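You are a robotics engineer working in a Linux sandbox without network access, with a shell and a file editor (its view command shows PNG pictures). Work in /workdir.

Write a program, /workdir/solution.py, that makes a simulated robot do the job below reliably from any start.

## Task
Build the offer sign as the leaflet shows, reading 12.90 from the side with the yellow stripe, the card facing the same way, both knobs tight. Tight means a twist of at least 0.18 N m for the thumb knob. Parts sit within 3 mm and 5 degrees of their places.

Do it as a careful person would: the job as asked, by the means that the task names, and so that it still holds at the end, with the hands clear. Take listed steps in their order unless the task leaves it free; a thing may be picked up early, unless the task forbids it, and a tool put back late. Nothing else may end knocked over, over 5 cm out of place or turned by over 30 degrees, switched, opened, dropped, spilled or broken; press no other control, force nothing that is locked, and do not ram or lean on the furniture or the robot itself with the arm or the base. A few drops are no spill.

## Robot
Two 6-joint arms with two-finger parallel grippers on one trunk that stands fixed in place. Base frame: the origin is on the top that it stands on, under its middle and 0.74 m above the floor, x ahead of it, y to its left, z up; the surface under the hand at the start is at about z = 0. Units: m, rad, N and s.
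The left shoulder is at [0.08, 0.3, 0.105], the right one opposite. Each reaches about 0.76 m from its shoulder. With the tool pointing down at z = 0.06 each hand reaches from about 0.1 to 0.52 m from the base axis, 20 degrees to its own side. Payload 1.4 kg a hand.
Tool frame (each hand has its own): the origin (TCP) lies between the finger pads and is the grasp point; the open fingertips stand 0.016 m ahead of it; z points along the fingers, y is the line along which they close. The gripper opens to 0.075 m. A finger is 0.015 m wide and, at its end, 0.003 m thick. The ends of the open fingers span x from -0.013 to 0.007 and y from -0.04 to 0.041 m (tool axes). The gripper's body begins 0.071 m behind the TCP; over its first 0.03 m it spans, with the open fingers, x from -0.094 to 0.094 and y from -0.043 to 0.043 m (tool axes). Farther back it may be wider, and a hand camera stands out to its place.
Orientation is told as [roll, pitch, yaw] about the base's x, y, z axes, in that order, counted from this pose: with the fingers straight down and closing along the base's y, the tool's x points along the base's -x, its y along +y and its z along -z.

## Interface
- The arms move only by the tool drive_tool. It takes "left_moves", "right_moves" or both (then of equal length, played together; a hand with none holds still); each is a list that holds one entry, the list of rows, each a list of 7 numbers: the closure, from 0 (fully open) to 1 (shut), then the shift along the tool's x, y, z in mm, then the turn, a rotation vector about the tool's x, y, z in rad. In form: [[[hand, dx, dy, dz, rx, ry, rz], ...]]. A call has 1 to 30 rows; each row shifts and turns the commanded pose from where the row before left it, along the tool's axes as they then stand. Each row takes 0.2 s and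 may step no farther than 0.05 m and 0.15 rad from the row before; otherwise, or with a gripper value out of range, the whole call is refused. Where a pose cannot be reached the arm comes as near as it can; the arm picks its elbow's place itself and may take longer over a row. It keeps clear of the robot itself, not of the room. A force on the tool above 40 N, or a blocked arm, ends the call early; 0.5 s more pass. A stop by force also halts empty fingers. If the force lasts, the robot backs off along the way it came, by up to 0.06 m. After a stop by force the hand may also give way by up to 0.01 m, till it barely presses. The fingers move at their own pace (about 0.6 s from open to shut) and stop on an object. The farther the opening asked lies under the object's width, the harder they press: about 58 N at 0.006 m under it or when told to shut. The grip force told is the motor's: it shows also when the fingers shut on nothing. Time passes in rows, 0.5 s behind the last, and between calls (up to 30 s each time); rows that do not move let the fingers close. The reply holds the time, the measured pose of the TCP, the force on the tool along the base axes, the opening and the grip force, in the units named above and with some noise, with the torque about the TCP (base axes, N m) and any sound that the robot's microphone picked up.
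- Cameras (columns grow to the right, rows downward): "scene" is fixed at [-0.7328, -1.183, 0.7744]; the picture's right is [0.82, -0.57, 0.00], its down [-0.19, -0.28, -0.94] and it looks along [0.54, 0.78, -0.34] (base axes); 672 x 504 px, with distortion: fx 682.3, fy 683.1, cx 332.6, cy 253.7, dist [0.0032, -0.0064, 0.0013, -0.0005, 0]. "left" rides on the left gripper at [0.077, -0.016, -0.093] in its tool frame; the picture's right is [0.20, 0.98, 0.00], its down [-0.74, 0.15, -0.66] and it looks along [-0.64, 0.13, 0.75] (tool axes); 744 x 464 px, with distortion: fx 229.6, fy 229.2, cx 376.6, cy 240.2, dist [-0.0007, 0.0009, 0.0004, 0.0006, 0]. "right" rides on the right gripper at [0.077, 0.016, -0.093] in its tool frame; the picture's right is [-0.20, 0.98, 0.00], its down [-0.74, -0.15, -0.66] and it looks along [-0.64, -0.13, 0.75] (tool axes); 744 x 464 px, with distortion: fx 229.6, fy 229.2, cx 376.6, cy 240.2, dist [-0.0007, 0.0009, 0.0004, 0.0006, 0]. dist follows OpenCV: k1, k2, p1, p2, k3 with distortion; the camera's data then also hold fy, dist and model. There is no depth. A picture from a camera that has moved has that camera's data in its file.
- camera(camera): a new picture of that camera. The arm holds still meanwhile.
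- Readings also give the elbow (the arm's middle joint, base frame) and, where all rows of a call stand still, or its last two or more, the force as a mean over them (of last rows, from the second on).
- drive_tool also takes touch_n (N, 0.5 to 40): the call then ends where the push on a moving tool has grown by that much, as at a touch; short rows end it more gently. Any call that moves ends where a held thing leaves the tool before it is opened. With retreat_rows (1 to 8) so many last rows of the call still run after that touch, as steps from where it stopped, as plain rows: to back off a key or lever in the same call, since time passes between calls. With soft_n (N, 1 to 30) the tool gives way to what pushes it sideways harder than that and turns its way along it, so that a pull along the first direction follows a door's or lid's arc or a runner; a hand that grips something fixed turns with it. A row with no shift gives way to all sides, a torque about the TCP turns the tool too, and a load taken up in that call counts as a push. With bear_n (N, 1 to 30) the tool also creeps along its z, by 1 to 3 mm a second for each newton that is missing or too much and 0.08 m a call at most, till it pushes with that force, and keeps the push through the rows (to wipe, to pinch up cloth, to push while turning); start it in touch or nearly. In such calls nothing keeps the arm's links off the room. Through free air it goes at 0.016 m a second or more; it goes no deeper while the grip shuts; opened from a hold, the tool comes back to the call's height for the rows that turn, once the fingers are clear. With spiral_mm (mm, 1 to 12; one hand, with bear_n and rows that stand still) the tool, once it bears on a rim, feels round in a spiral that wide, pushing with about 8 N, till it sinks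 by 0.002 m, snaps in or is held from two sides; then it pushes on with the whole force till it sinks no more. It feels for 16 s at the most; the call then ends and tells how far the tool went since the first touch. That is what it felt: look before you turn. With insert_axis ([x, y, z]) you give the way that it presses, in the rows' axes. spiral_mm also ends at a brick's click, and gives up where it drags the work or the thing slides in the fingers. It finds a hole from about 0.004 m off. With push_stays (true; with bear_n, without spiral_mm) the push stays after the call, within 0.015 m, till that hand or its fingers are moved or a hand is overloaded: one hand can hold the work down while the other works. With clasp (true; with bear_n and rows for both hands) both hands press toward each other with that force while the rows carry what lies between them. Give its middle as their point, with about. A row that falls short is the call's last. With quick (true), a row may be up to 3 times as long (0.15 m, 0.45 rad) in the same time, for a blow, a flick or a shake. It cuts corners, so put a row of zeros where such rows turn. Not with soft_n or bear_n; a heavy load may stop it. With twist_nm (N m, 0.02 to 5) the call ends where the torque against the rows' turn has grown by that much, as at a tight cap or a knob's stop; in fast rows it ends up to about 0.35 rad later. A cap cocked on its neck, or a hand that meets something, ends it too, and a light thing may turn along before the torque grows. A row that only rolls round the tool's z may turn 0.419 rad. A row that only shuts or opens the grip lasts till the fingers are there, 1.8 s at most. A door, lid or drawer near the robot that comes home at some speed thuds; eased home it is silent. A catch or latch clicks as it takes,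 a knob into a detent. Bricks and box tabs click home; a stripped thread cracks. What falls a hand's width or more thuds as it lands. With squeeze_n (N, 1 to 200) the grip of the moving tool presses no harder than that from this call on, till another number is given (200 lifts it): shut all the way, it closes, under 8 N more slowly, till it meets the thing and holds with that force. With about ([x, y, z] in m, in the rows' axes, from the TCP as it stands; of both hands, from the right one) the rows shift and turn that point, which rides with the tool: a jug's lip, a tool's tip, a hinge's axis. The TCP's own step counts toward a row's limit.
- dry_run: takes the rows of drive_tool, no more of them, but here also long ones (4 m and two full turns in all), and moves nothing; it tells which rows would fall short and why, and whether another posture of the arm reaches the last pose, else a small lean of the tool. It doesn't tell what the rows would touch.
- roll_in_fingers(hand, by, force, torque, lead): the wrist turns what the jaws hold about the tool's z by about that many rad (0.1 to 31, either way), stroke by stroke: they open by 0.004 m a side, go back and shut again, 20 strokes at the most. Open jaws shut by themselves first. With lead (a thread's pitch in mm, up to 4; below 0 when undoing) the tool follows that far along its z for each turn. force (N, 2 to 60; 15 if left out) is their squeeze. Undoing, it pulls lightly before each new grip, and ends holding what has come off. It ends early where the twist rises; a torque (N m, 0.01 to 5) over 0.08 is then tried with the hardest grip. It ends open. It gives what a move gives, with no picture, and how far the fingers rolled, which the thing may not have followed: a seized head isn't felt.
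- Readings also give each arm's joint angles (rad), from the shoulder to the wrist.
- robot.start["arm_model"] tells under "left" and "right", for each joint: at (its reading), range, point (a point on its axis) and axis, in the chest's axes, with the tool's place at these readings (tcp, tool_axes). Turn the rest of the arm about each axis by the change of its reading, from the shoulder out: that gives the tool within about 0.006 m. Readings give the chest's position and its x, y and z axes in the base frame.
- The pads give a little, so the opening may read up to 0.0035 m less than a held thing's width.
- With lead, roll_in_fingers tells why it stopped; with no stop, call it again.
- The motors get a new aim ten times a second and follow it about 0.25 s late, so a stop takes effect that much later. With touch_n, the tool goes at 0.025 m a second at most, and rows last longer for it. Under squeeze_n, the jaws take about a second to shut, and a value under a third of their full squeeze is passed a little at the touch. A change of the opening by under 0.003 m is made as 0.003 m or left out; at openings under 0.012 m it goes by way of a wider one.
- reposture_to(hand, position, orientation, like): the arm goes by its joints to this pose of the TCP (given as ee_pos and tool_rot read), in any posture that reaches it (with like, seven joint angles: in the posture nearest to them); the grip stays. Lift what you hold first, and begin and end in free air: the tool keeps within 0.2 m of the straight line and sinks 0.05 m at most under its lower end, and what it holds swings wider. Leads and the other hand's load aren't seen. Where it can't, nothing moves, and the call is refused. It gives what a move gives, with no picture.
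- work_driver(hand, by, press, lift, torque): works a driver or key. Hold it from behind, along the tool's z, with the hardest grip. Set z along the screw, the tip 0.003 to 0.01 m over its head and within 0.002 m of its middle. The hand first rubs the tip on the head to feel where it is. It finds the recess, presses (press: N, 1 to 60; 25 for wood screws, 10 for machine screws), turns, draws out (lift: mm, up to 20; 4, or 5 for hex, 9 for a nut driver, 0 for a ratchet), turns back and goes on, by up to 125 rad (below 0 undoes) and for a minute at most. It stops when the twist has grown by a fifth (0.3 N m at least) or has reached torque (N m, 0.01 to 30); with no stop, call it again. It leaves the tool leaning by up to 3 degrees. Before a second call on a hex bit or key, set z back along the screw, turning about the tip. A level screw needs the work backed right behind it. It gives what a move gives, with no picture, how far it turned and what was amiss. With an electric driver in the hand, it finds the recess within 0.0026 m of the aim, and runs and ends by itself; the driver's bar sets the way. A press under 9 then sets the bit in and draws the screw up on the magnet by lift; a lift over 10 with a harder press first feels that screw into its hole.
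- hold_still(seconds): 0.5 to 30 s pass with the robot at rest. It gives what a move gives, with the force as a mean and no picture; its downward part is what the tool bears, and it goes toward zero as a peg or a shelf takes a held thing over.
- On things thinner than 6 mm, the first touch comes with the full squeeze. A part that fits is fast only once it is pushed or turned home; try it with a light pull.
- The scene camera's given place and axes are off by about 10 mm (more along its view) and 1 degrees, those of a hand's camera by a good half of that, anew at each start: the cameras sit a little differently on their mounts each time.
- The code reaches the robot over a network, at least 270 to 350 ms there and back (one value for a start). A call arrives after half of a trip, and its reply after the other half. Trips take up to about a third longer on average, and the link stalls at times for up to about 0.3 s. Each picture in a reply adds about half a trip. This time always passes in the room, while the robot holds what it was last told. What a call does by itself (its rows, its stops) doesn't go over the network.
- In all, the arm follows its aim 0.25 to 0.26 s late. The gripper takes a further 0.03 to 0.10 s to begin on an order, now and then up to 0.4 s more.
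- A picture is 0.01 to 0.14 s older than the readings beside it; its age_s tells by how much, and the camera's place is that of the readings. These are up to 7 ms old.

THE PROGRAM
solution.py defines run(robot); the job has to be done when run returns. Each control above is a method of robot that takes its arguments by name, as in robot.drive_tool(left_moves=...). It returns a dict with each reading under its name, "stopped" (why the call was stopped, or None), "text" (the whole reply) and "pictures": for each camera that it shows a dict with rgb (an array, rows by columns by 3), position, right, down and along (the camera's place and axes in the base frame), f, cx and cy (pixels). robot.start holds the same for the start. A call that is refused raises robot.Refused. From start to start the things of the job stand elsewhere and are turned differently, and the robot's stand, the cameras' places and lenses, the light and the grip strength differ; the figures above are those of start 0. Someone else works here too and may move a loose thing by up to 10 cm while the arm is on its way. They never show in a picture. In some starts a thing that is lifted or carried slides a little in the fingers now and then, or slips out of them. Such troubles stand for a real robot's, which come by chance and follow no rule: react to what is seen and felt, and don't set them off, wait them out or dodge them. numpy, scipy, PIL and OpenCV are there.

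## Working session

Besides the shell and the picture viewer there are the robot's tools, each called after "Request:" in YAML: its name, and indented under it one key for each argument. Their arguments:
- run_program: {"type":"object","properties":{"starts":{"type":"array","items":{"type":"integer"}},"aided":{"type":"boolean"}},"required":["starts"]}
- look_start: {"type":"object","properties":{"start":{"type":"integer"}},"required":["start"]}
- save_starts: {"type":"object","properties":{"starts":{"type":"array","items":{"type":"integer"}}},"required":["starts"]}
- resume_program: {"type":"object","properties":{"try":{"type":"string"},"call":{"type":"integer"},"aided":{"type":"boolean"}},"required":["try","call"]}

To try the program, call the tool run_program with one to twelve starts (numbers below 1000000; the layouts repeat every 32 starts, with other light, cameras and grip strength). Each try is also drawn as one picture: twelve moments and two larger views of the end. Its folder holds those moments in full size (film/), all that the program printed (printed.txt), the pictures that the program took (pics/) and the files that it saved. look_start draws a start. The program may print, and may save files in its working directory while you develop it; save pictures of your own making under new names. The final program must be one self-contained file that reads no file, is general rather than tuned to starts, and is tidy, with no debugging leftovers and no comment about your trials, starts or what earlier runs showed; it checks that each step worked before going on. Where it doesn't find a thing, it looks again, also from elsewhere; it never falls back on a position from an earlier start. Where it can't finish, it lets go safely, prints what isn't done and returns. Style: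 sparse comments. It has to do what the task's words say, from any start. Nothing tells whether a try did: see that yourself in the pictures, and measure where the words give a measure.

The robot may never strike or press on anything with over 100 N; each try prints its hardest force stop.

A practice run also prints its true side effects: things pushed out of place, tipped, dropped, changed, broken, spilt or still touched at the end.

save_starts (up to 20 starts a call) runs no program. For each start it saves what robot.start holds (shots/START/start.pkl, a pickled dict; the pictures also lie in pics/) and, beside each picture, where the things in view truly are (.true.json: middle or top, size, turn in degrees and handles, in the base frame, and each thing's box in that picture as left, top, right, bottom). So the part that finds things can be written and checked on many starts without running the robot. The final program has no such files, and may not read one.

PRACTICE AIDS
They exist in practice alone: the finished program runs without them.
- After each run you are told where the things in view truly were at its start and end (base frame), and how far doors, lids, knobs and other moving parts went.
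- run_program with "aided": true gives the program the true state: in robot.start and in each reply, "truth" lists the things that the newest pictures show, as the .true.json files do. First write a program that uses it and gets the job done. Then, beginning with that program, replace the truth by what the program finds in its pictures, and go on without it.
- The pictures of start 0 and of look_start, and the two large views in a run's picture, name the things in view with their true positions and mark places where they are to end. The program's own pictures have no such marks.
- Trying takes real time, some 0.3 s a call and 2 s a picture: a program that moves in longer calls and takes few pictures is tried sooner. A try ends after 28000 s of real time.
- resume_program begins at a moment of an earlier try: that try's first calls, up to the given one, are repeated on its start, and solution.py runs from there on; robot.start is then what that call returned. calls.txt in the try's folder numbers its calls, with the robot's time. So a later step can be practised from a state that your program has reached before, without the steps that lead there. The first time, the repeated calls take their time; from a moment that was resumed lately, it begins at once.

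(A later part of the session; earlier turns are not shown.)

Request:
resume_program:
  try: "013_start1"
  call: 148
  aided: true

```text
start 1: the program ran to its end; ended at 443 s after 43 calls; force stops 0; side effects: none; picture: runs/014_start1/film.png
truly, at the start (base frame, m): tile rail middle [0.493, 0.174, 0.007], turned 86.0 degrees; card rail middle [0.317, 0.245, 0.01], turned -54.0 degrees; top rail middle [0.435, 0.208, 0.006], turned -86.0 degrees; sign post middle [0.425, -0.038, 0.091], turned -87.0 degrees; sign post middle [0.429, -0.098, 0.091], turned -87.0 degrees; offer card middle [0.471, -0.066, 0.043], turned -87.0 degrees; figure one tile middle [0.267, -0.393, 0.025], turned -148.0 degrees; figure two tile middle [0.353, -0.216, 0.025], turned -6.0 degrees; decimal point tile middle [0.239, -0.23, 0.025], turned -120.0 degrees; figure nine tile middle [0.425, -0.326, 0.025], turned -134.0 degrees; figure zero tile middle [0.395, -0.381, 0.025], turned 13.0 degrees; thumb knob middle [0.154, 0.312, 0.01], turned -22.0 degrees; thumb knob middle [0.083, 0.077, 0.01], turned 121.0 degrees; figure three tile middle [0.315, -0.4, 0.025], turned -86.0 degrees; figure six tile middle [0.235, -0.33, 0.025], turned -92.0 degrees; offer sign leaflet middle [0.618, -0.289, 0.133], turned -88.0 degrees
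truly, at the end (base frame, m): tile rail middle [0.25, -0.05, 0.047], turned 90.0 degrees; card rail middle [0.317, 0.245, 0.01], turned -54.0 degrees; top rail middle [0.435, 0.208, 0.006], turned -86.0 degrees; sign post middle [0.25, 0.05, 0.099], turned -90.0 degrees; sign post middle [0.25, -0.15, 0.099], turned -90.0 degrees; offer card middle [0.47, -0.065, 0.043], turned -87.0 degrees; figure one tile middle [0.267, -0.393, 0.025], turned -148.0 degrees; figure two tile middle [0.353, -0.216, 0.025], turned -6.0 degrees; decimal point tile middle [0.239, -0.23, 0.025], turned -120.0 degrees; figure nine tile middle [0.425, -0.326, 0.025], turned -134.0 degrees; figure zero tile middle [0.395, -0.381, 0.025], turned 13.0 degrees; thumb knob middle [0.154, 0.312, 0.01], turned -22.0 degrees; thumb knob middle [0.083, 0.077, 0.01], turned 121.0 degrees; sign base middle [0.25, -0.05, 0.018], turned -90.0 degrees; post holder middle [0.446, -0.066, 0.012], turned -87.0 degrees; figure six tile middle [0.235, -0.33, 0.025], turned -92.0 degrees
```

```bash
cd /workdir && cat $(ls -d runs/*/ | tail -1)log.txt
```

```text
 152 near 0.8344 tile rail bel [-224.5, 245.3, 6.6] tilt [1.1, 1.4] yaw 175.9 err [-0.5, 2.3, -0.4] -0.1 t0
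 154 at 0.873 tile rail bel [-224.5, 245.4, 6.6] tilt [1.2, 1.4] yaw 175.9 err [-0.5, 2.4, -0.4] -0.1 t0
 158 gap 0.0227
 160 lifted 0.85 tile rail bel [-225.5, 242.5, 27.4] tilt [12.4, 12.0] yaw 176.0 err [-0.5, 2.5, 0.4] 0.0 t1
 162 hover 0.8714 tile rail bel [2.7, 4.3, 193.7] tilt [11.3, 1.3] yaw -179.5 err [-0.3, 0.3, -1.3] -0.5 t1
 169 hover 0.8832 tile rail bel [0.5, -1.3, 196.5] tilt [3.4, 3.6] yaw 179.9 err [-0.5, 0.7, -1.5] -0.1 t1
 176 hover 0.8467 tile rail bel [-0.8, -0.6, 196.0] tilt [4.6, 4.0] yaw -179.9 err [0.2, 0.4, -1.0] 0.1 t1
 177 down 0.139 -0.0033 tile rail bel [-0.5, -0.9, 182.7] tilt [13.7, 8.3] yaw -179.9 err [0.5, 0.1, -1.3] 0.1 t1
 178  look 0.8623 tile rail bel [-0.8, -0.6, 182.9] tilt [12.6, 8.0] yaw -179.9 err [0.2, 0.4, -1.1] 0.1 t1
 179 down 0.125 -0.004 tile rail bel [-0.8, -0.4, 168.0] tilt [15.4, 6.2] yaw 179.9 err [0.2, 0.6, -2.0] -0.1 t1
 180  look 0.9077 tile rail bel [-0.9, -0.5, 168.3] tilt [12.8, 6.8] yaw 179.9 err [0.1, 0.5, -1.7] -0.1 t1
 181 down 0.117 -0.0038 tile rail bel [0.2, 0.1, 160.2] tilt [11.7, 6.2] yaw -179.8 err [0.2, 0.1, -1.8] 0.2 t1
 182  look 0.8769 tile rail bel [0.2, -0.0, 160.7] tilt [8.6, 6.0] yaw -179.8 err [0.2, -0.0, -1.3] 0.2 t1
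 183 down 0.092 -0.0023 tile rail bel [-0.2, -1.9, 136.7] tilt [12.4, 3.9] yaw 179.9 err [-0.2, 0.1, -2.3] -0.1 t1
 184  look 0.8868 tile rail bel [-0.2, -1.8, 137.3] tilt [9.2, 7.2] yaw 180.0 err [-0.2, 0.2, -1.7] -0.0 t1
 185 down 0.067 -0.002 tile rail bel [-0.6, -1.6, 112.0] tilt [9.1, 5.4] yaw 180.0 err [-0.6, 0.4, -2.0] -0.0 t1
 186  look 0.9216 tile rail bel [-0.4, -1.9, 112.5] tilt [5.7, 6.5] yaw 180.0 err [-0.4, 0.1, -1.5] -0.0 t1
 187 down 0.060 -0.0026 tile rail bel [-1.0, -0.1, 104.4] tilt [11.6, -1.5] yaw 179.8 err [-0.0, 0.9, -1.6] -0.2 t0
 188  look 0.8713 tile rail bel [-0.9, -0.5, 105.1] tilt [6.7, -1.3] yaw 179.8 err [0.1, 0.5, -1.9] -0.2 t0
 191 released 0.8 tile rail bel [-0.8, 0.3, 46.6] tilt [5.5, -0.5] yaw 179.8 err [-0.8, 0.3, -0.4] -0.2 t0
```

```bash
cd /workdir && python - <<'E'
s=open('src/m_handle.py').read()
s=s.replace('''    def release(self''','''    def above(self, arm, T):
        """How far the held thing's foot is above where it would be at T."""
        points = foot_points(arm.held.shape)
        return (apply(arm.held.pose(), points) - apply(T, points))[:, 2].mean()

    def wiggle(self, arm, T, radius, depth=0.004):
        """Circle the held thing about its place, bearing down lightly, so that it drops in where it fits."""
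        thing = arm.held
        level = shifted(T, (self.above(arm, T) - depth) * EZ)
        angles = np.arange(29) * np.pi / 4 + RNG.uniform(0, 2 * np.pi)
        size = np.interp(np.arange(29), [0, 20, 24, 28], [0.2, 1, 1, 0]) * radius
        moves = np.zeros((29, 6))
        moves[:, :3] = size[:, None] * rot(2, angles)[..., 0]
        moves[:, 5] = size * np.sin(0.37 * angles) * min(1 / thing.shape.size[0], 12)
        self.drive.follow(arm, self.drive.reach(arm, nudged(level, moves) @ inv(thing.T)), push=0, rest=1)

    def lower(self, arm, seat):
        thing = arm.held
        for k in range(1, len(seat.path)):
            T = seat.poses()[k]
            self.drive.line(arm, T @ inv(thing.T), 0.002, push=0)
            note("down %.3f" % seat.path[k][2], self.above(arm, T), thing)
            for radius in (0.002, 0.0035, 0.005, None):
                if self.above(arm, T) < 0.002:
                    break
                if radius is None:
                    raise Trouble(f"the {thing.name} does not go in")
                self.wiggle(arm, T, radius)
                note(" wiggled", self.above(arm, T), thing)
            note(" look", self.look(arm)[thing], thing)

    def release(self''')
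open('src/m_handle.py','w').write(s)
s=open('src/i_drive.py').read()
s=s.replace('''        if push is None:
            miss''','''        beyond = (pos(chain(arm.q)[2]) - pos(chain(arm.goal)[2]))[2] < 0
        if push is None or beyond and not np.any(push):
            miss''')
open('src/i_drive.py','w').write(s)
s=open('src/n_seats.py').read()
s=s.replace('(entry, 0, 0.014), (entry, 0, 0), (end, 0, 0)]','(entry, 0, 0.014), (entry if end or mark == "9" else 0, 0, 0.012), (entry if end or mark == "9" else 0, 0, 0), (end, 0, 0)]')
open('src/n_seats.py','w').write(s)
E
cat >> dev/common.py <<'E'
MARK=dict(one='1',two='2',nine='9',zero='0',three='3',six='6',point='.')
def true_tiles(job):
    tr=list(job.drive.robot.truth.values());G=job.base.T@inv(tpose([t for t in tr if t['name']=='sign base'][0]));out={}
    for t in tr:
        if tname(t['name'])=='tile':
            m=MARK[t['name'].split()[1]];T=G@tpose(t);x=min(job.tiles,key=lambda x:norm(pos(x.T)-pos(T)));x.shape=TILES[m];job.put(x,T);out[m]=x
    return out
def install(job,thing,seats):
    for _ in range(4):
        plan=job.plan(thing,seats);arm,seat=plan.arm,plan.seat;t=seat.poses()[-1]@plan.grasp
        say('PLAN',thing.name,arm.name,round(plan.cost,2),'w',plan.width,'final',seat.final,'tilt',int(np.degrees(np.arccos(-t[2,2]))*np.sign(t[2,0]+1e-9)),r1(apply(plan.grasp,TIP)))
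        job.fetch(thing,plan)
        if seat.final:
            job.hover(arm,seat);job.lower(arm,seat);job.release(arm,seat.bearer.T@seat.local@frame(seat.path[-1]*[1,1,0]));return
        job.go(arm,arm.solve(seat.poses()[0]@inv(thing.T)));note('over',job.look(arm)[thing],thing)
        job.drive.line(arm,shifted(seat.poses()[-1],-0.002*EZ)@inv(thing.T),push=0);note('set',None,thing)
        job.release(arm,seat.poses()[-1]);job.loosen(thing,ON_TABLE);note('again',job.look(arm)[thing],thing)
E
cat > dev/r_tiles.py <<'E'
def run(robot):
    robot,job=resume('/workdir/runs/014_start1/rail.pkl',robot,Handler);d=job.drive;job.pictures=[]
    rail=job.rails[0];rail.T=rail.T@frame(R=rot(2,np.pi));job.tile=true_tiles(job)
    try:
        for m in PRICE:
            install(job,job.tile[m],tile_seats(rail,m));dump(job,'tile%s.pkl'%m,12)
    except Exception: print(traceback.format_exc()[-700:])
    dump(job,'end.pkl')
E
python tools/build.py dev/common.py dev/r_tiles.py
```

```text
(no output)
```

Request:
resume_program:
  try: "014_start1"
  call: 191
  aided: true

```text
start 1: the program ran to its end; ended at 571 s after 54 calls; force stops 0; side effects: ps one is still touched; picture: runs/015_start1/film.png
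truly, at the start (base frame, m): tile rail middle [0.493, 0.174, 0.007], turned 86.0 degrees; card rail middle [0.317, 0.245, 0.01], turned -54.0 degrees; top rail middle [0.435, 0.208, 0.006], turned -86.0 degrees; sign post middle [0.425, -0.038, 0.091], turned -87.0 degrees; sign post middle [0.429, -0.098, 0.091], turned -87.0 degrees; offer card middle [0.471, -0.066, 0.043], turned -87.0 degrees; figure one tile middle [0.267, -0.393, 0.025], turned -148.0 degrees; figure two tile middle [0.353, -0.216, 0.025], turned -6.0 degrees; decimal point tile middle [0.239, -0.23, 0.025], turned -120.0 degrees; figure nine tile middle [0.425, -0.326, 0.025], turned -134.0 degrees; figure zero tile middle [0.395, -0.381, 0.025], turned 13.0 degrees; thumb knob middle [0.154, 0.312, 0.01], turned -22.0 degrees; thumb knob middle [0.083, 0.077, 0.01], turned 121.0 degrees; figure three tile middle [0.315, -0.4, 0.025], turned -86.0 degrees; figure six tile middle [0.235, -0.33, 0.025], turned -92.0 degrees; offer sign leaflet middle [0.618, -0.289, 0.133], turned -88.0 degrees
truly, at the end (base frame, m): tile rail middle [0.25, -0.049, 0.047], turned 90.0 degrees; card rail middle [0.317, 0.245, 0.01], turned -54.0 degrees; top rail middle [0.435, 0.208, 0.006], turned -86.0 degrees; sign post middle [0.25, 0.05, 0.099], turned -90.0 degrees; sign post middle [0.25, -0.15, 0.099], turned -90.0 degrees; offer card middle [0.47, -0.065, 0.043], turned -87.0 degrees; figure one tile middle [0.25, 0.014, 0.073], turned -90.0 degrees; figure two tile middle [0.353, -0.216, 0.025], turned -6.0 degrees; decimal point tile middle [0.239, -0.23, 0.025], turned -120.0 degrees; figure nine tile middle [0.425, -0.326, 0.025], turned -134.0 degrees; figure zero tile middle [0.395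, -0.381, 0.025], turned 13.0 degrees; thumb knob middle [0.154, 0.312, 0.01], turned -22.0 degrees; thumb knob middle [0.083, 0.077, 0.01], turned 121.0 degrees; sign base middle [0.25, -0.05, 0.018], turned -90.0 degrees; post holder middle [0.446, -0.066, 0.012], turned -87.0 degrees; figure six tile middle [0.235, -0.33, 0.025], turned -92.0 degrees
Traceback (most recent call last):
  File "solution.py", line 1832, in run
    install(job,job.tile[m],tile_seats(rail,m));dump(job,'tile%s.pkl'%m,12)
    ~~~~~~~^^^^^^^^^^^^^^^^^^^^^^^^^^^^^^^^^^^^
  File "solution.py", line 1821, in install
    job.hover(arm,seat);job.lower(arm,seat);job.release(arm,seat.bearer.T@seat.local@frame(seat.path[-1]*[1,1,0]));return
                        ~~~~~~~~~^^^^^^^^^^
  File "solution.py", line 1662, in lower
    raise Trouble(f"the {thing.name} does not go in")
<run_path>.Trouble: the tile does not go in
```

```bash
cd /workdir && cat $(ls -d runs/*/ | tail -1)log.txt
```

```text
PLAN tile right 0.94 w 0.014 final False tilt -15 [0.0, 0.0, -2.0]
 196 near 0.9038 tile bel [345.2, 17.1, 25.1] tilt [0.1, -0.5] yaw -58.8 err [2.2, 0.1, 0.1] -0.8 t0
 198 at 0.8621 tile bel [345.3, 17.2, 25.1] tilt [-0.7, -0.4] yaw -58.8 err [2.3, 0.2, 0.1] -0.8 t0
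 199 gap 0.0133
 201 lifted 0.9688 tile bel [343.7, 14.6, 51.8] tilt [1.7, 24.5] yaw -58.9 err [2.7, 0.6, -0.2] 0.1 t1
 204 over 1.0 tile bel [-87.4, -92.4, 56.2] tilt [8.9, -4.2] yaw 39.3 err [-1.4, -1.4, -0.8] 0.3 t1
 205 set None tile bel [-85.6, -93.1, 24.7] tilt [5.9, 4.2] yaw 39.5 err [-1.6, 0.9, -1.3] -0.5 t1
 208 released 0.9464 tile bel [-85.8, -94.3, 24.8] tilt [16.5, 0.7] yaw 39.8 err [-0.8, -0.3, -0.2] -0.2 t0
 209 again 0.9107 tile bel [-85.7, -94.5, 24.9] tilt [17.8, 0.6] yaw 40.0 err [-0.7, -0.5, -0.1] -0.0 t0
PLAN tile right 0.94 w 0.014 final True tilt -29 [-10.3, 0.0, 13.0]
 213 near 0.9286 tile bel [-86.0, -94.4, 24.6] tilt [19.4, 0.7] yaw 40.0 err [-1.0, -0.4, -0.4] -0.0 t0
 215 at 0.873 tile bel [-86.2, -94.6, 24.5] tilt [17.8, 1.6] yaw 40.1 err [-1.2, -0.6, -0.5] 0.1 t0
 219 gap 0.0133
 221 lifted 0.9792 tile bel [-84.6, -95.8, 50.3] tilt [-10.2, 1.0] yaw 39.7 err [-1.6, -0.8, 0.3] -0.3 t1
 223 hover 0.9375 tile bel [-60.1, 0.0, 128.4] tilt [4.3, -0.1] yaw 0.1 err [-2.1, 1.0, 0.4] 0.1 t1
 230 hover 0.9583 tile bel [-60.3, 0.0, 126.8] tilt [-2.9, 0.6] yaw -0.2 err [-1.3, 0.0, -0.2] -0.2 t0
 237 hover 0.9592 tile bel [-61.5, -1.8, 126.8] tilt [-0.1, -1.4] yaw 0.3 err [-1.5, 0.2, 0.8] 0.3 t1
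 238 down 0.014 -0.0003 tile bel [-61.3, -1.9, 84.3] tilt [0.1, -5.0] yaw 0.1 err [-2.3, 1.1, 0.3] 0.1 t1
 239  look 0.8776 tile bel [-60.9, -2.4, 84.1] tilt [-0.2, -2.1] yaw 0.2 err [-1.9, 0.6, 0.1] 0.2 t1
 240 down 0.012 0.0011 tile bel [-64.8, -1.3, 83.7] tilt [0.7, -7.6] yaw 0.1 err [-1.8, -0.3, -0.3] 0.1 t1
 241  look 0.8571 tile bel [-64.2, -1.2, 83.8] tilt [1.7, -3.8] yaw 0.1 err [-1.2, -0.2, -0.2] 0.1 t1
 242 down 0.000 0.0024 tile bel [-64.0, 0.2, 73.0] tilt [6.0, -11.7] yaw -0.0 err [-1.0, 1.2, 0.0] -0.0 t1
 243  wiggled 0.0027 tile bel [-65.1, 1.9, 73.3] tilt [11.8, -6.4] yaw -0.3 err [-0.1, 1.9, 0.3] -0.3 t1
 244  wiggled 0.0029 tile bel [-65.8, 1.0, 73.5] tilt [6.2, -10.0] yaw 0.0 err [-0.8, 1.0, 0.5] 0.0 t1
 245  wiggled 0.0025 tile bel [-65.4, 1.1, 73.1] tilt [10.6, -10.2] yaw 0.0 err [-1.4, 1.1, 0.1] 0.0 t1
```

```bash
cd /workdir && sed -i 's/0.046))/0.048))/; s/CARD_RAIL: 0.091, CARD: 0.105/CARD_RAIL: 0.092, CARD: 0.106/' src/n_seats.py && python - <<'E'
s=open('dev/r_tiles.py').read()
s=s.replace("    except Exception","""        job.put(job.tile['.'],job.base.T@place(TILES['.'],TILE_PLACES['.']),SEATED)
        install(job,job.rails[1],rail_seats(job.base,CARD_RAIL,[0,.015]));job.rails[1].T=job.base.T@place(CARD_RAIL);dump(job,'cardrail.pkl',12)
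        install(job,job.card,card_seats(job.rails[1]));dump(job,'card.pkl',12)
        install(job,job.rails[2],rail_seats(job.base,TOP_RAIL,[0]));dump(job,'top.pkl',12)
    except Exception""").replace("dump(job,'tile%s.pkl'%m,12)","dump(job,'tile%s.pkl'%m,12)\n            if m=='9': job.put(job.tile['.'],job.base.T@place(TILES['.'],TILE_PLACES['.']),SEATED)")
open('dev/r_tiles.py','w').write(s)
s=open('dev/common.py').read().replace("job.release(arm,seat.poses()[-1]);job.loosen(thing,ON_TABLE)","job.release(arm,seat.poses()[-1]);job.put(thing,seat.poses()[-1])");open('dev/common.py','w').write(s)
E
python tools/build.py dev/common.py dev/r_tiles.py
```

```text
(no output)
```

Request:
resume_program:
  try: "014_start1"
  call: 191
  aided: true

```text
start 1: the program ran to its end; ended at 930 s after 223 calls; force stops 0; side effects: ps zero is still touched; picture: runs/016_start1/film.png
truly, at the start (base frame, m): tile rail middle [0.493, 0.174, 0.007], turned 86.0 degrees; card rail middle [0.317, 0.245, 0.01], turned -54.0 degrees; top rail middle [0.435, 0.208, 0.006], turned -86.0 degrees; sign post middle [0.425, -0.038, 0.091], turned -87.0 degrees; sign post middle [0.429, -0.098, 0.091], turned -87.0 degrees; offer card middle [0.471, -0.066, 0.043], turned -87.0 degrees; figure one tile middle [0.267, -0.393, 0.025], turned -148.0 degrees; figure two tile middle [0.353, -0.216, 0.025], turned -6.0 degrees; decimal point tile middle [0.239, -0.23, 0.025], turned -120.0 degrees; figure nine tile middle [0.425, -0.326, 0.025], turned -134.0 degrees; figure zero tile middle [0.395, -0.381, 0.025], turned 13.0 degrees; thumb knob middle [0.154, 0.312, 0.01], turned -22.0 degrees; thumb knob middle [0.083, 0.077, 0.01], turned 121.0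 degrees; figure three tile middle [0.315, -0.4, 0.025], turned -86.0 degrees; figure six tile middle [0.235, -0.33, 0.025], turned -92.0 degrees; offer sign leaflet middle [0.618, -0.289, 0.133], turned -88.0 degrees
truly, at the end (base frame, m): tile rail middle [0.25, -0.049, 0.047], turned 90.0 degrees; card rail middle [0.317, 0.245, 0.01], turned -54.0 degrees; top rail middle [0.435, 0.208, 0.006], turned -86.0 degrees; sign post middle [0.25, 0.05, 0.099], turned -90.0 degrees; sign post middle [0.25, -0.15, 0.099], turned -90.0 degrees; offer card middle [0.47, -0.065, 0.043], turned -87.0 degrees; figure one tile middle [0.251, 0.015, 0.073], turned -90.0 degrees; figure two tile middle [0.251, -0.022, 0.073], turned -90.0 degrees; decimal point tile middle [0.251, -0.05, 0.073], turned -90.0 degrees; figure nine tile middle [0.251, -0.076, 0.073], turned -90.0 degrees; figure zero tile middle [0.127, -0.486, 0.052], turned -177.0 degrees; thumb knob middle [0.154, 0.312, 0.01], turned -22.0 degrees; thumb knob middle [0.083, 0.077, 0.01], turned 121.0 degrees; figure six tile middle [0.235, -0.33, 0.025], turned -92.0 degrees; figure three tile middle [0.315, -0.4, 0.025], turned -86.0 degrees; lane divider middle [0.27, -0.699, 0.026], turned -92.0 degrees
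'tile%s.pkl'%m,12)
    ~~~~~~~^^^^^^^^^^^^^^^^^^^^^^^^^^^^^^^^^^^^
  File "solution.py", line 1821, in install
    job.hover(arm,seat);job.lower(arm,seat);job.release(arm,seat.bearer.T@seat.local@frame(seat.path[-1]*[1,1,0]));return
    ~~~~~~~~~^^^^^^^^^^
  File "solution.py", line 1630, in hover
    self.go(arm, arm.solve(seat.poses()[0] @ inv(thing.T)))
    ~~~~~~~^^^^^^^^^^^^^^^^^^^^^^^^^^^^^^^^^^^^^^^^^^^^^^^^
  File "solution.py", line 1271, in go
    self.drive.travel(arm, self.route(arm, q))
                           ~~~~~~~~~~^^^^^^^^
  File "solution.py", line 1093, in route
    raise Trouble(f"no free way for the {arm.name} arm")
<run_path>.Trouble: no free way for the right arm
```

```bash
cd /workdir && grep -v -E ' (look|near|at|lifted|gap|over|again|set) ' $(ls -d runs/*/ | tail -1)log.txt
```

```text
PLAN tile right 0.7 w 0.014 final False tilt -15 [0.0, 0.0, -2.0]
 210 released 0.9818 tile bel [-85.1, -93.8, 23.3] tilt [10.7, 3.1] yaw 39.5 err [-2.1, 0.2, -1.7] 0.5 t0
PLAN tile right 0.77 w 0.014 final True tilt -29 [-10.3, 0.0, 13.0]
 225 hover 0.8571 tile bel [-61.0, -0.2, 132.7] tilt [5.5, -8.9] yaw -0.1 err [-2.0, 0.8, -0.3] -0.1 t1
 232 hover 0.9184 tile bel [-60.2, -0.5, 127.5] tilt [-5.2, -1.7] yaw -0.1 err [-2.2, 0.5, 0.5] -0.1 t0
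 239 hover 0.9388 tile bel [-61.8, -1.4, 129.0] tilt [2.1, -1.4] yaw 0.3 err [-1.8, 0.6, -0.0] 0.3 t1
 240 down 0.014 0.0002 tile bel [-62.1, -1.8, 86.8] tilt [-1.5, -2.0] yaw -0.3 err [-1.1, 1.2, -0.2] -0.3 t1
 242 down 0.012 0.0011 tile bel [-64.3, -0.8, 85.7] tilt [2.4, -7.3] yaw 0.0 err [-1.3, 1.2, -0.3] 0.0 t1
 244 down 0.000 0.0009 tile bel [-65.2, -0.7, 73.5] tilt [1.5, -7.7] yaw 0.2 err [-1.2, 0.3, -0.5] 0.2 t1
 246 down 0.000 0.0011 tile bel [-64.5, 0.4, 73.7] tilt [2.8, -6.5] yaw -0.1 err [-1.5, 0.4, 0.7] 0.9 t1
 250 released 0.9048 tile bel [-63.5, 0.2, 73.4] tilt [10.8, -6.4] yaw -0.0 err [-0.5, 0.2, 0.4] 1.0 t0
PLAN tile right 1.11 w 0.035 final False tilt 0 [0.0, 0.0, -2.0]
 267 released 1.0 tile bel [-121.6, -93.5, 25.3] tilt [8.6, 0.7] yaw -65.7 err [0.4, 0.5, 0.3] 0.3 t0
PLAN tile right 2.97 w 0.014 final True tilt -14 [-13.1, 0.0, 13.0]
 282 hover 0.9787 tile bel [-29.8, -0.2, 124.9] tilt [0.6, 2.9] yaw -0.0 err [-0.8, 0.8, -0.1] -0.0 t1
 289 hover 0.9574 tile bel [-27.5, -0.8, 130.3] tilt [5.5, -5.7] yaw -0.1 err [-0.5, 0.2, 0.3] -0.1 t0
 296 hover 0.9792 tile bel [-28.1, -0.1, 130.0] tilt [4.2, -7.0] yaw -0.1 err [-0.1, -0.1, -0.0] -0.1 t1
 297 down 0.014 -0.0004 tile bel [-25.7, -0.7, 86.2] tilt [-1.9, -6.5] yaw -0.2 err [-0.7, 1.3, -0.8] -0.2 t1
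 299 down 0.012 -0.0011 tile bel [-28.3, 0.2, 83.5] tilt [-0.4, -7.0] yaw -0.5 err [-1.3, 1.2, -0.5] -0.5 t1
 301 down 0.000 0.006 tile bel [-25.7, -1.8, 78.6] tilt [-10.4, -1.2] yaw -0.5 err [-0.7, 1.2, -0.4] -0.5 t1
 302  wiggled 0.0027 tile bel [-30.4, -1.2, 75.3] tilt [-2.9, -8.5] yaw 0.3 err [-1.4, -0.2, -0.7] 0.3 t1
 303  wiggled 0.0015 tile bel [-29.7, 0.7, 74.1] tilt [5.1, -11.8] yaw -0.3 err [-0.7, 0.7, -0.9] -0.3 t0
 305 down 0.000 0.0024 tile bel [-29.4, 1.1, 75.0] tilt [3.7, -8.9] yaw -0.7 err [-0.4, 1.1, 0.0] -0.7 t0
 306  wiggled 0.0032 tile bel [-29.3, 0.1, 75.8] tilt [4.4, -16.5] yaw 0.4 err [-0.3, 1.1, 0.8] -0.6 t1
 307  wiggled 0.0022 tile bel [-29.6, -0.6, 74.8] tilt [4.4, -12.0] yaw 0.2 err [-1.6, 0.4, -0.2] 0.2 t0
 308  wiggled 0.0017 tile bel [-29.5, 2.0, 74.3] tilt [3.2, -6.6] yaw 0.1 err [-0.5, 1.0, -0.7] 0.1 t0
 312 released 0.7609 tile bel [-28.9, 1.6, 72.3] tilt [8.2, -2.8] yaw -0.2 err [-0.9, 0.6, -0.7] -0.2 t0
PLAN tile right 1.61 w 0.017 final True tilt -52 [0.0, 0.0, 13.0]
 325 hover 0.9474 tile bel [12.4, 3.5, 128.7] tilt [0.6, -8.5] yaw -0.9 err [-0.6, 1.5, -0.3] 0.1 t0
 327 hover 0.9474 tile bel [9.3, -0.2, 128.5] tilt [1.6, -0.5] yaw 0.1 err [0.3, 2.8, 0.5] 0.1 t0
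 332 hover 1.0 tile bel [10.0, -0.8, 128.4] tilt [2.3, 1.6] yaw -0.1 err [0.0, 2.2, 0.4] -0.1 t0
 333 down 0.014 -0.0005 tile bel [8.9, -0.9, 86.2] tilt [-2.7, -3.6] yaw 0.0 err [-0.1, 2.1, 0.2] 0.0 t1
 335 down 0.012 0.002 tile bel [10.8, -0.7, 86.6] tilt [8.4, -6.5] yaw 0.1 err [-0.2, 1.3, -0.4] 0.1 t1
 336  wiggled 0.0002 tile bel [10.6, 3.0, 84.8] tilt [-0.1, -7.4] yaw -0.2 err [0.6, 3.0, -0.2] -0.2 t1
 338 down 0.000 0.0011 tile bel [11.0, 0.7, 73.7] tilt [1.2, -8.6] yaw -0.0 err [-1.0, 1.7, 0.7] 1.0 t1
 340 down 0.000 0.001 tile bel [11.1, 1.1, 73.6] tilt [-1.5, -7.4] yaw -0.3 err [0.1, 2.1, -0.4] 0.7 t1
 344 released 0.9111 tile bel [10.6, 0.4, 73.1] tilt [2.0, -5.2] yaw -0.2 err [-0.4, 0.4, 0.1] 0.8 t0
PLAN tile right 0.61 w 0.014 final True tilt -7 [13.5, 0.0, 13.0]
 358 hover 0.8571 tile bel [41.5, 0.8, 128.3] tilt [9.7, -5.5] yaw -0.1 err [-1.5, 0.8, 0.3] -0.1 t1
 365 hover 0.8462 tile bel [40.6, -0.5, 129.3] tilt [2.3, -0.3] yaw 0.1 err [-1.4, 0.5, -0.7] 0.1 t1
 370 hover 0.7692 tile bel [41.0, -0.3, 129.0] tilt [0.7, -1.9] yaw 0.0 err [-1.0, 0.7, 0.0] 0.0 t1
 371 down 0.014 -0.0008 tile bel [41.9, 0.5, 85.8] tilt [-7.5, -7.6] yaw 0.0 err [-1.1, 1.5, -1.2] 0.0 t1
 373 down 0.012 0.0008 tile bel [40.5, -0.3, 85.5] tilt [-1.9, -7.5] yaw 0.1 err [-2.5, 0.7, -0.5] 0.1 t1
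 375 down 0.000 0.002 tile bel [40.0, -0.4, 74.7] tilt [1.8, -8.4] yaw 0.1 err [-2.0, 0.6, -0.3] 0.1 t1
 376  wiggled 0.0003 tile bel [42.0, 1.0, 72.9] tilt [5.2, -4.2] yaw -0.0 err [0.0, 2.0, -0.1] -0.0 t1
 378 down 0.000 0.0011 tile bel [25.4, 1.7, 73.7] tilt [5.8, -5.7] yaw 0.1 err [-1.6, 0.7, -1.3] 0.1 t1
 382 released 0.92 tile bel [23.8, 1.9, 72.1] tilt [5.9, -2.3] yaw -0.4 err [-2.2, 0.9, -0.9] -0.4 t0
PLAN tile right 0.75 w 0.014 final False tilt -7 [-4.6, 0.0, -2.0]
 401 released 0.9273 tile bel [437.9, -121.8, 25.5] tilt [-3.6, 4.1] yaw -86.8 err [3.9, 0.2, 0.5] 0.2 t0
PLAN tile right 0.35 w 0.014 final True tilt 44 [4.6, 0.0, -2.0]
```

```bash
cd /workdir/dev && tail -5 ../runs/016_start1/log.txt; cat > v4.py <<'E'
from off import *
j=restore('/workdir/runs/016_start1/end.pkl');arm=j.arms[1];t=arm.held
seat=tile_seats(j.rails[0],'0')[0]
q=arm.solve(seat.poses()@inv(t.T));print(q,arm.q)
print(j.clearance(arm,np.vstack([q,arm.q]),arm.gap,j.obstacles([t]),j.load_of(arm)))
for k in range(4):
    t0=time.time()
    try: print(np.array(j.route(arm,q[0])))
    except Trouble as e: print(e)
    print(time.time()-t0)
E
python v4.py
```

```text
PLAN tile right 0.35 w 0.014 final True tilt 44 [4.6, 0.0, -2.0]
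 406 near 0.8462 tile bel [437.7, -122.7, 25.0] tilt [0.2, -0.1] yaw -87.1 err [3.7, -0.7, -0.0] -0.1 t0
 408 at 0.8085 tile bel [437.7, -122.8, 25.1] tilt [0.3, -0.4] yaw -87.1 err [3.7, -0.8, 0.1] -0.1 t0
 412 gap 0.0133
 414 lifted 0.9444 tile bel [440.0, -125.0, 54.1] tilt [10.6, -0.8] yaw -86.8 err [4.0, -2.0, 2.1] 0.2 t0
[[ 0.1165 -0.3603  2.3927  0.9564  0.7854 -1.7545]
 [ 0.1184 -0.2976  2.5283  0.7565  0.7852 -1.7571]
 [ 0.1346 -0.2968  2.537   0.7309  0.7837 -1.7798]
 [ 0.1352 -0.2695  2.5719  0.6683  0.7836 -1.7806]
 [ 0.1352 -0.2695  2.5719  0.6683  0.7836 -1.7806]] [-2.0546  0.1049  2.3025  1.1328  0.6158 -0.9043]
[-0.0004 -0.0001 -0.0005 -0.0051 -0.0051  0.0293]
no free way for the right arm
6.038709402084351
no free way for the right arm
6.23568868637085
no free way for the right arm
7.287740707397461
no free way for the right arm
7.322575807571411
```

```bash
cd /workdir/dev && cat > v4.py <<'E'
from off import *
j=restore('/workdir/runs/016_start1/end.pkl');arm=j.arms[1];t=arm.held
seat=tile_seats(j.rails[0],'0')[0]
q=arm.solve(seat.poses()@inv(t.T));c,r=arm.balls(q[0],arm.gap);B=j.obstacles([t])
for k,b in enumerate(B):
    g=gaps_to_boxes(c,r,[b]);g2=gaps_to_boxes(apply(arm.tool(q[0]),j.load_of(arm)),0,[b])
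    if min(g.min(),g2.min())<.015: print(k,pos(b[0]),b[1],g.min(),g.argmin(),len(g),g2.min())
print(j.clearance(arm,q,arm.gap,B,None,True),j.clearance(arm,q,arm.gap,B,None),j.clearance(arm,q,.026,B,None,True))
print(gaps_to_balls(c[:-13],r[:-13],c[-13:-9],r[-13:-9]+.006).min(), t.T, pos(t.T))
E
python v4.py
```

```text
4 [ 0.06  -0.3    0.075] [0.04  0.04  0.075] 0.005270658555275531 120 133 0.035
16 [ 0.2396 -0.1522  0.0883] [0.006 0.006 0.074] -0.0003903683694932046 30 133 0.012055102058415194
18 [ 0.2398 -0.1521  0.1733] [0.0025 0.0025 0.011 ] 0.004367653859182848 30 133 0.01815325658296333
23 [ 0.2425 -0.0765  0.0721] [0.018 0.007 0.025] 0.035 0 133 0.007104461746460116
[-0.0009 -0.0003 -0.0002 -0.     -0.    ] [-0.0004 -0.0001 -0.0001 -0.     -0.    ] [0.0131 0.0137 0.0138 0.0134 0.0134]
0.11276191011506057 [[-0.7124 -0.0017  0.7018  0.0075]
 [-0.0004  1.      0.002   0.0001]
 [-0.7018  0.0012 -0.7124  0.0166]
 [ 0.      0.      0.      1.    ]] [0.0075 0.0001 0.0166]
```

```bash
cd /workdir && python - <<'E'
s=open('src/k_grasp.py').read()
s=s.replace("gaps = np.broadcast_to(grasps.widths[among] + OPENING, tools.shape[1:-2]).ravel()","widths = np.broadcast_to(grasps.widths[among], tools.shape[1:-2]).ravel()")
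s=s.replace("""        for stage in stages[::-1]:
            left = np.flatnonzero(costs < np.inf)
            q = arm.solve(stage[left])
            room = self.clearance(arm, q, gaps[left], boxes, working=True)""","""        for stage, opening in [(stages[-1], OPENING)] + [(stage, 0) for stage in stages]:
            left = np.flatnonzero(costs < np.inf)
            q = arm.solve(stage[left])
            room = self.clearance(arm, q, widths[left] + opening, boxes, working=True)""")
open('src/k_grasp.py','w').write(s)
s=open('src/n_seats.py').read()
i=s.index('def tile_seats');k=s.index('def card_seats')
s=s[:i]+'''def tile_seats(rail, mark):
    """Each tile comes down clear of its inner neighbour; the outer ones close up before they enter the groove."""
    shape, x = TILES[mark], TILE_PLACES[mark]
    clear = 0.0045 * np.sign(x) * (mark != ".")
    path = [(clear, 0, 0.056), (clear, 0, 0.01), (0, 0, 0.01) if mark in "10" else (clear, 0, 0), (0, 0, 0)]
    return [Seat(rail, inv(place(TILE_RAIL)) @ place(shape, x), path[:3 + (mark != ".")])]


'''+s[k:]
s=s.replace('np.array([0.007, -0.005]), SHOULDER + 0.003, SHOULDER - np.arange(0.005, 0.2, 0.025)','np.array([0.007, -0.007]), SHOULDER - np.arange(0.007, 0.2, 0.025)').replace('rises(0.03, 0.017, 0)','rises(0.03, 0.015, 0)')
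open('src/n_seats.py','w').write(s)
s=open('src/m_handle.py').read()
s=s.replace('''            self.drive.line(arm, T @ inv(thing.T), 0.002, push=0)''','''            self.drive.line(arm, shifted(T, -0.002 * EZ * (seat.path[k, 2] == 0)) @ inv(thing.T), 0.002, push=0)''').replace('self.above(arm, T) < 0.002','self.above(arm, T) < 0.0035').replace('''            note(" look", self.look(arm)[thing], thing)
''','''        note(" look", self.look(arm)[thing], thing)
''')
open('src/m_handle.py','w').write(s)
s=open('dev/r_tiles.py').read()
s=s.replace("for m in PRICE","for m in '.2910'").replace("\n            if m=='9': job.put(job.tile['.'],job.base.T@place(TILES['.'],TILE_PLACES['.']),SEATED)","").replace("        job.put(job.tile['.'],job.base.T@place(TILES['.'],TILE_PLACES['.']),SEATED)\n","")
open('dev/r_tiles.py','w').write(s)
E
python tools/build.py dev/common.py dev/r_tiles.py; cat dev/r_tiles.py
```

```text
def run(robot):
    robot,job=resume('/workdir/runs/014_start1/rail.pkl',robot,Handler);d=job.drive;job.pictures=[]
    rail=job.rails[0];rail.T=rail.T@frame(R=rot(2,np.pi));job.tile=true_tiles(job)
    try:
        for m in '.2910':
            install(job,job.tile[m],tile_seats(rail,m));dump(job,'tile%s.pkl'%m,12)
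        install(job,job.rails[1],rail_seats(job.base,CARD_RAIL,[0,.015]));job.rails[1].T=job.base.T@place(CARD_RAIL);dump(job,'cardrail.pkl',12)
        install(job,job.card,card_seats(job.rails[1]));dump(job,'card.pkl',12)
        install(job,job.rails[2],rail_seats(job.base,TOP_RAIL,[0]));dump(job,'top.pkl',12)
    except Exception: print(traceback.format_exc()[-700:])
    dump(job,'end.pkl')
```

Request:
resume_program:
  try: "014_start1"
  call: 191
  aided: true

```text
start 1: the program ran to its end; ended at 610 s after 68 calls; force stops 0; side effects: none; picture: runs/017_start1/film.png
truly, at the start (base frame, m): tile rail middle [0.493, 0.174, 0.007], turned 86.0 degrees; card rail middle [0.317, 0.245, 0.01], turned -54.0 degrees; top rail middle [0.435, 0.208, 0.006], turned -86.0 degrees; sign post middle [0.425, -0.038, 0.091], turned -87.0 degrees; sign post middle [0.429, -0.098, 0.091], turned -87.0 degrees; offer card middle [0.471, -0.066, 0.043], turned -87.0 degrees; figure one tile middle [0.267, -0.393, 0.025], turned -148.0 degrees; figure two tile middle [0.353, -0.216, 0.025], turned -6.0 degrees; decimal point tile middle [0.239, -0.23, 0.025], turned -120.0 degrees; figure nine tile middle [0.425, -0.326, 0.025], turned -134.0 degrees; figure zero tile middle [0.395, -0.381, 0.025], turned 13.0 degrees; thumb knob middle [0.154, 0.312, 0.01], turned -22.0 degrees; thumb knob middle [0.083, 0.077, 0.01], turned 121.0 degrees; figure three tile middle [0.315, -0.4, 0.025], turned -86.0 degrees; figure six tile middle [0.235, -0.33, 0.025], turned -92.0 degrees; offer sign leaflet middle [0.618, -0.289, 0.133], turned -88.0 degrees
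truly, at the end (base frame, m): tile rail middle [0.249, -0.05, 0.047], turned 90.0 degrees; card rail middle [0.317, 0.245, 0.01], turned -54.0 degrees; top rail middle [0.435, 0.208, 0.006], turned -86.0 degrees; sign post middle [0.25, 0.05, 0.099], turned -90.0 degrees; sign post middle [0.25, -0.15, 0.099], turned -90.0 degrees; offer card middle [0.47, -0.065, 0.043], turned -87.0 degrees; figure one tile middle [0.267, -0.393, 0.025], turned -148.0 degrees; figure two tile middle [0.155, 0.074, 0.025], turned -146.0 degrees; decimal point tile middle [0.249, -0.043, 0.073], turned -90.0 degrees; figure nine tile middle [0.425, -0.326, 0.025], turned -134.0 degrees; figure zero tile middle [0.395, -0.381, 0.025], turned 13.0 degrees; thumb knob middle [0.154, 0.312, 0.01], turned -22.0 degrees; thumb knob middle [0.083, 0.077, 0.01], turned 121.0 degrees; sign base middle [0.25, -0.05, 0.018], turned -90.0 degrees; post holder middle [0.446, -0.066, 0.012], turned -87.0 degrees; figure six tile middle [0.235, -0.33, 0.025], turned -92.0 degrees
Traceback (most recent call last):
  File "solution.py", line 1833, in run
    install(job,job.tile[m],tile_seats(rail,m));dump(job,'tile%s.pkl'%m,12)
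    ~~~~~~~^^^^^^^^^^^^^^^^^^^^^^^^^^^^^^^^^^^^
  File "solution.py", line 1818, in install
    plan=job.plan(thing,seats);arm,seat=plan.arm,plan.seat;t=seat.poses()[-1]@plan.grasp
                                        ^^^^^^^^
AttributeError: 'NoneType' object has no attribute 'arm'
```

```bash
cd /workdir && grep -v -E ' (look|near|at|lifted|gap|over|again|set) ' $(ls -d runs/*/ | tail -1)log.txt | awk '!/hover/ || ++n%3==0'
```

```text
PLAN tile right 0.21 w 0.017 final False tilt 0 [0.0, 0.0, -2.0]
 209 released 0.7619 tile bel [333.5, -51.2, 25.0] tilt [2.3, -3.4] yaw 34.8 err [2.5, -0.2, 0.0] -1.2 t0
PLAN tile right 0.1 w 0.017 final True tilt -15 [0.0, 3.0, -2.0]
 231 hover 1.0 tile bel [-4.7, -0.8, 128.4] tilt [-2.4, 0.9] yaw -0.1 err [0.3, 3.2, -0.6] -0.1 t1
 232 down 0.010 0.0007 tile bel [-5.0, -2.0, 83.1] tilt [-4.2, -2.0] yaw 0.2 err [0.0, 3.0, -0.9] 0.2 t2
 233 down 0.000 0.0051 tile bel [-5.1, -2.5, 77.5] tilt [-2.2, -2.0] yaw 0.4 err [-0.1, 2.5, -1.5] -0.6 t2
 234  wiggled 0.0056 tile bel [-6.5, -0.2, 77.9] tilt [3.4, -9.7] yaw 0.0 err [0.5, 2.8, -1.1] 0.0 t2
 235  wiggled 0.0032 tile bel [-5.9, 1.5, 75.6] tilt [-2.9, -10.1] yaw 0.0 err [0.1, 3.5, -1.4] 0.0 t2
 239 released 0.8718 tile bel [-6.4, -0.1, 73.0] tilt [-6.4, -5.2] yaw -0.3 err [0.6, 0.9, -0.0] -0.3 t0
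PLAN tile right 1.62 w 0.035 final False tilt 0 [0.0, 0.0, -2.0]
 258 released 0.9839 tile bel [-124.1, -93.9, 25.4] tilt [8.7, 3.8] yaw -56.0 err [-0.1, 1.1, 0.4] 0.0 t0
```

```bash
cd /workdir/dev && cat > bases.py <<'E'
import json,glob,numpy as np
def seen(s):
    out={}
    for f in glob.glob(f'/workdir/shots/{s}/pics/*.true.json'):
        for t in json.load(open(f))['things']: out[(t['name'],tuple(t['centre']))]=t
    return list(out.values())
if __name__=='__main__':
    for s in range(32):
        b=[t for t in seen(s) if t['name']=='sign base'];print(s,[(t['centre'][:2],t['yaw']) for t in b],end='; ')
E
python bases.py; cat > v5.py <<'E'
from lay import *
j=restore('/workdir/runs/017_start1/end.pkl');t=[t for t in j.tiles if t.shape is TILES['2'] and norm(pos(t.T)-[.15,.07,0])<.05][0]
seat=tile_seats(j.rails[0],'2')[0];g=grasps_of(t.shape)
for a in j.arms:
    f=g.costs+j.hold_costs(a,t,lifted(t.T));b=j.hold_costs(a,t,seat.poses());print(a.name,np.isfinite(f).sum(),np.isfinite(b).sum(),np.isfinite(f+b).sum())
    for k in np.argsort(b+g.costs)[:6]:
        T=seat.poses()[-1]
        if b[k]<9: print('  ',g.widths[k],r1(apply(g.poses[k],TIP)),g.poses[k][:3,2],b[k],f[k],[j.way_out(a,t,X,X@g.poses[k],.026) is not None for X in (t.T,T)])
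E
python v5.py
```

```text
0 []; 1 []; 2 []; 3 []; 4 []; 5 []; 6 [([0.283, 0.141], -135.0)]; 7 []; 8 []; 9 []; 10 [([0.25, -0.15], -90.0)]; 11 []; 12 []; 13 []; 14 []; 15 [([0.25, 0.15], -90.0)]; 16 [([0.25, -0.15], -90.0)]; 17 []; 18 [([0.25, 0.15], -90.0)]; 19 []; 20 []; 21 [([0.25, 0.15], -90.0)]; 22 [([0.25, 0.15], -90.0)]; 23 []; 24 [([0.25, 0.15], -90.0)]; 25 []; 26 []; 27 [([0.2, -0.2], -90.0)]; 28 []; 29 []; 30 [([0.354, -0.212], -45.0)]; 31 []; left 245 9 9
   0.014 [-13.1, 0.0, 7.0] [ 0.1305  0.     -0.9914] 0.5037550319478253 0.23718750000000002 [False, False]
   0.014 [-13.1, 0.0, 13.0] [ 0.1305  0.     -0.9914] 0.33917141310057886 0.44618344028166373 [False, False]
   0.014 [-4.4, 0.0, 13.0] [ 0.1305  0.     -0.9914] 0.5285156429612431 0.2742910907707819 [False, False]
   0.014 [-4.4, 0.0, 13.0] [ 0.2588  0.     -0.9659] 0.628036143349092 0.2742910907707819 [False, False]
   0.014 [-13.1, 0.0, 13.0] [ 0.2588  0.     -0.9659] 0.49873579238782584 0.48618344028166377 [False, False]
   0.014 [-4.4, 0.0, 7.0] [ 0.1305  0.     -0.9914] 1.402785852264349 0.020636833726373822 [False, False]
right 103 1 0
   0.014 [-4.4, 0.0, 13.0] [-0.2588  0.     -0.9659] 1.3485421392641503 inf [True, True]
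```

```bash
cd /workdir && python - <<'E'
s=open('src/h_plan.py').read()
s=s.replace('''load=None, working=False):
        """The narrowest gap for each posture; load is a carried thing's points in the tool's frame.

        At work the other arm is taken to be parked, and the fingers' gaps count for more than they are.
''','''load=None, working=False, alone=False):
        """The narrowest gap for each posture; load is a carried thing's points in the tool's frame.

        At work the fingers' gaps count for more than they are. Alone, the other arm is taken to be parked.
''').replace('mirrored(other, PARK) if working else','mirrored(other, PARK) if alone else').replace('other.held and not working','other.held and not alone')
s=s.replace('''    def viewpoints(self, arm, points, merit, skip=(), count=3):
        """Postures from which the arm's camera sees points well, as (worth, posture), the best first.

        merit turns what shows (postures by points) and the rays from the points to the camera into a worth.
        """''','''    def viewpoint(self, arm, points, merit, skip=(), taboo=()):
        """The posture from which the arm's camera sees points best, and its worth; taboo are further boxes.

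        merit turns what shows (postures by points) and the rays from the points to the camera into a worth.
        """''').replace('''        best = best[self.clearance(arm, pool[best], FULL_GAP, self.obstacles([arm.held]), self.load_of(arm)) > 0.03]
''','''        boxes = self.obstacles([arm.held]) + list(taboo)
        best = best[self.clearance(arm, pool[best], FULL_GAP, boxes, self.load_of(arm)) > 0.03]
        if not len(best):
            return arm.goal, -np.inf
''').replace('return [(worth[k], pool[best[k]]) for k in np.argsort(-worth)[:count]]','return pool[best[worth.argmax()]], worth.max()')
open('src/h_plan.py','w').write(s)
s=open('src/j_survey.py').read()
s=s.replace('self.viewpoints(arm, points, merit, [self.base], 1)[0][1]','self.viewpoint(arm, points, merit, [self.base])[0]').replace('worth, q = self.viewpoints(arm, points, merit, count=1)[0]','q, worth = self.viewpoint(arm, points, merit)')
s=s.replace('''    def park(self, arm):
        self.go(arm, mirrored(arm, PARK))''','''    def park(self, arm):
        if abs(arm.q - mirrored(arm, PARK)).max() > 0.06:
            self.go(arm, mirrored(arm, PARK))''')
open('src/j_survey.py','w').write(s)
s=open('src/k_grasp.py').read()
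s=s.replace('widths[left] + opening, boxes, working=True)','widths[left] + opening, boxes, working=True, alone=True)')
s=s.replace('def way_out(self, arm, thing, T, tool, gap):','def way_out(self, arm, thing, T, tool, gap, alone=True):')
s=s.replace('''        least = min(TIGHTEST, self.clearance(arm, arm.solve(tool[None]), gap, boxes, working=True)[0] - 0.001)
''','''        clearance = partial(self.clearance, arm, gap=gap, boxes=boxes, alone=alone)
        least = min(TIGHTEST, clearance(arm.solve(tool[None]), working=True)[0] - 0.001)
''').replace('self.clearance(arm, q[:count], gap, boxes, working=True)','clearance(q[:count], working=True)').replace('self.clearance(arm, q[:count], gap, boxes)','clearance(q[:count])')
open('src/k_grasp.py','w').write(s)
s=open('src/a_geom.py').read().replace('import cache, cached_property','import cache, cached_property, partial');open('src/a_geom.py','w').write(s)
s=open('src/m_handle.py').read()
i=s.index('    def hover');k=s.index('    def above')
s=s[:i]+'''    def watch(self, arm, seat):
        """Bring the other arm's camera to where it sees the held thing meet its seat, across this arm's view."""
        thing, watcher = arm.held, self.other(arm)
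        corners = grid([-0.5, 0, 0.5], [-0.5, 0.5], [0]) * (thing.shape.size + 0.004) - thing.shape.size[2] / 2 * EZ
        points = np.vstack(apply(seat.poses()[[0, 1]], corners))
        own_ray = unit(pos(arm.tool() @ arm.lens()) - points.mean(0))

        def merit(shown, rays, q):
            ray = rays.mean(1)
            return (3 * np.minimum(2 * shown.mean(1), 0.7 + 0.3 * shown.mean(1)) * ramp(norm(ray), 0.75, 0.15)
                    * (0.3 + 0.7 * norm(np.cross(unit(ray), own_ray))) * ramp(unit(ray)[:, 2], 1.1, 0.6))

        centres, radii = arm.balls(arm.solve(seat.poses()[-1] @ inv(thing.T)), FULL_GAP)
        taboo = [(frame(centre), np.full(3, radius)) for centre, radius in zip(centres, radii) if radius > 0.015]
        q, worth = self.viewpoint(watcher, points, merit, [thing], taboo)
        note("watch", worth, None)
        if worth > 0.3:
            self.go(watcher, q)

    def look_with_both(self, arm, thing):
        shares = [self.look(each)[thing] for each in (self.other(arm), arm)]
        note("both", [share or 0 for share in shares], thing)
        return max(share or 0 for share in shares)

    def align(self, arm, T):
        thing = arm.held
        points = foot_points(thing.shape)
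        for _ in range(3):
            self.look_with_both(arm, thing)
            if norm((apply(thing.pose(), points) - apply(T, points)) * [1, 1, 0.3]).max() < 0.0009:
                break
            self.drive.settle(arm, T @ inv(thing.T), apply(thing.T, points), 0.0007)

    def hover(self, arm, seat):
        self.go(arm, arm.solve(seat.poses()[0] @ inv(arm.held.T)))
        self.watch(arm, seat)
        self.align(arm, seat.poses()[0])

'''+s[k:]
s=s.replace('''        note(" look", self.look(arm)[thing], thing)
''','''        self.look_with_both(arm, thing)
        if thing in self.tiles:
            self.drive.settle(arm, seat.poses()[-1] @ inv(thing.T), pos(thing.T)[None], 0.0012, tries=3)
''').replace('self.way_out(arm, thing, T, arm.tool(), arm.gap))','self.way_out(arm, thing, T, arm.tool(), arm.gap, alone=False))')
s=s.replace("moves[:, :3] = size[:, None] * rot(2, angles)[..., 0]","moves[:, :3] = size[:, None] * rot(2, angles)[..., 0] * [0.5 if thing in self.tiles else 1, 1, 1] @ axes(T).T")
open('src/m_handle.py','w').write(s)
s=open('dev/common.py').read().replace("@frame(seat.path[-1]*[1,1,0]));return",");note('watched',job.look(job.other(arm))[thing],thing);return");open('dev/common.py','w').write(s)
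E
python tools/build.py dev/common.py dev/r_tiles.py
```

```text
(no output)
```

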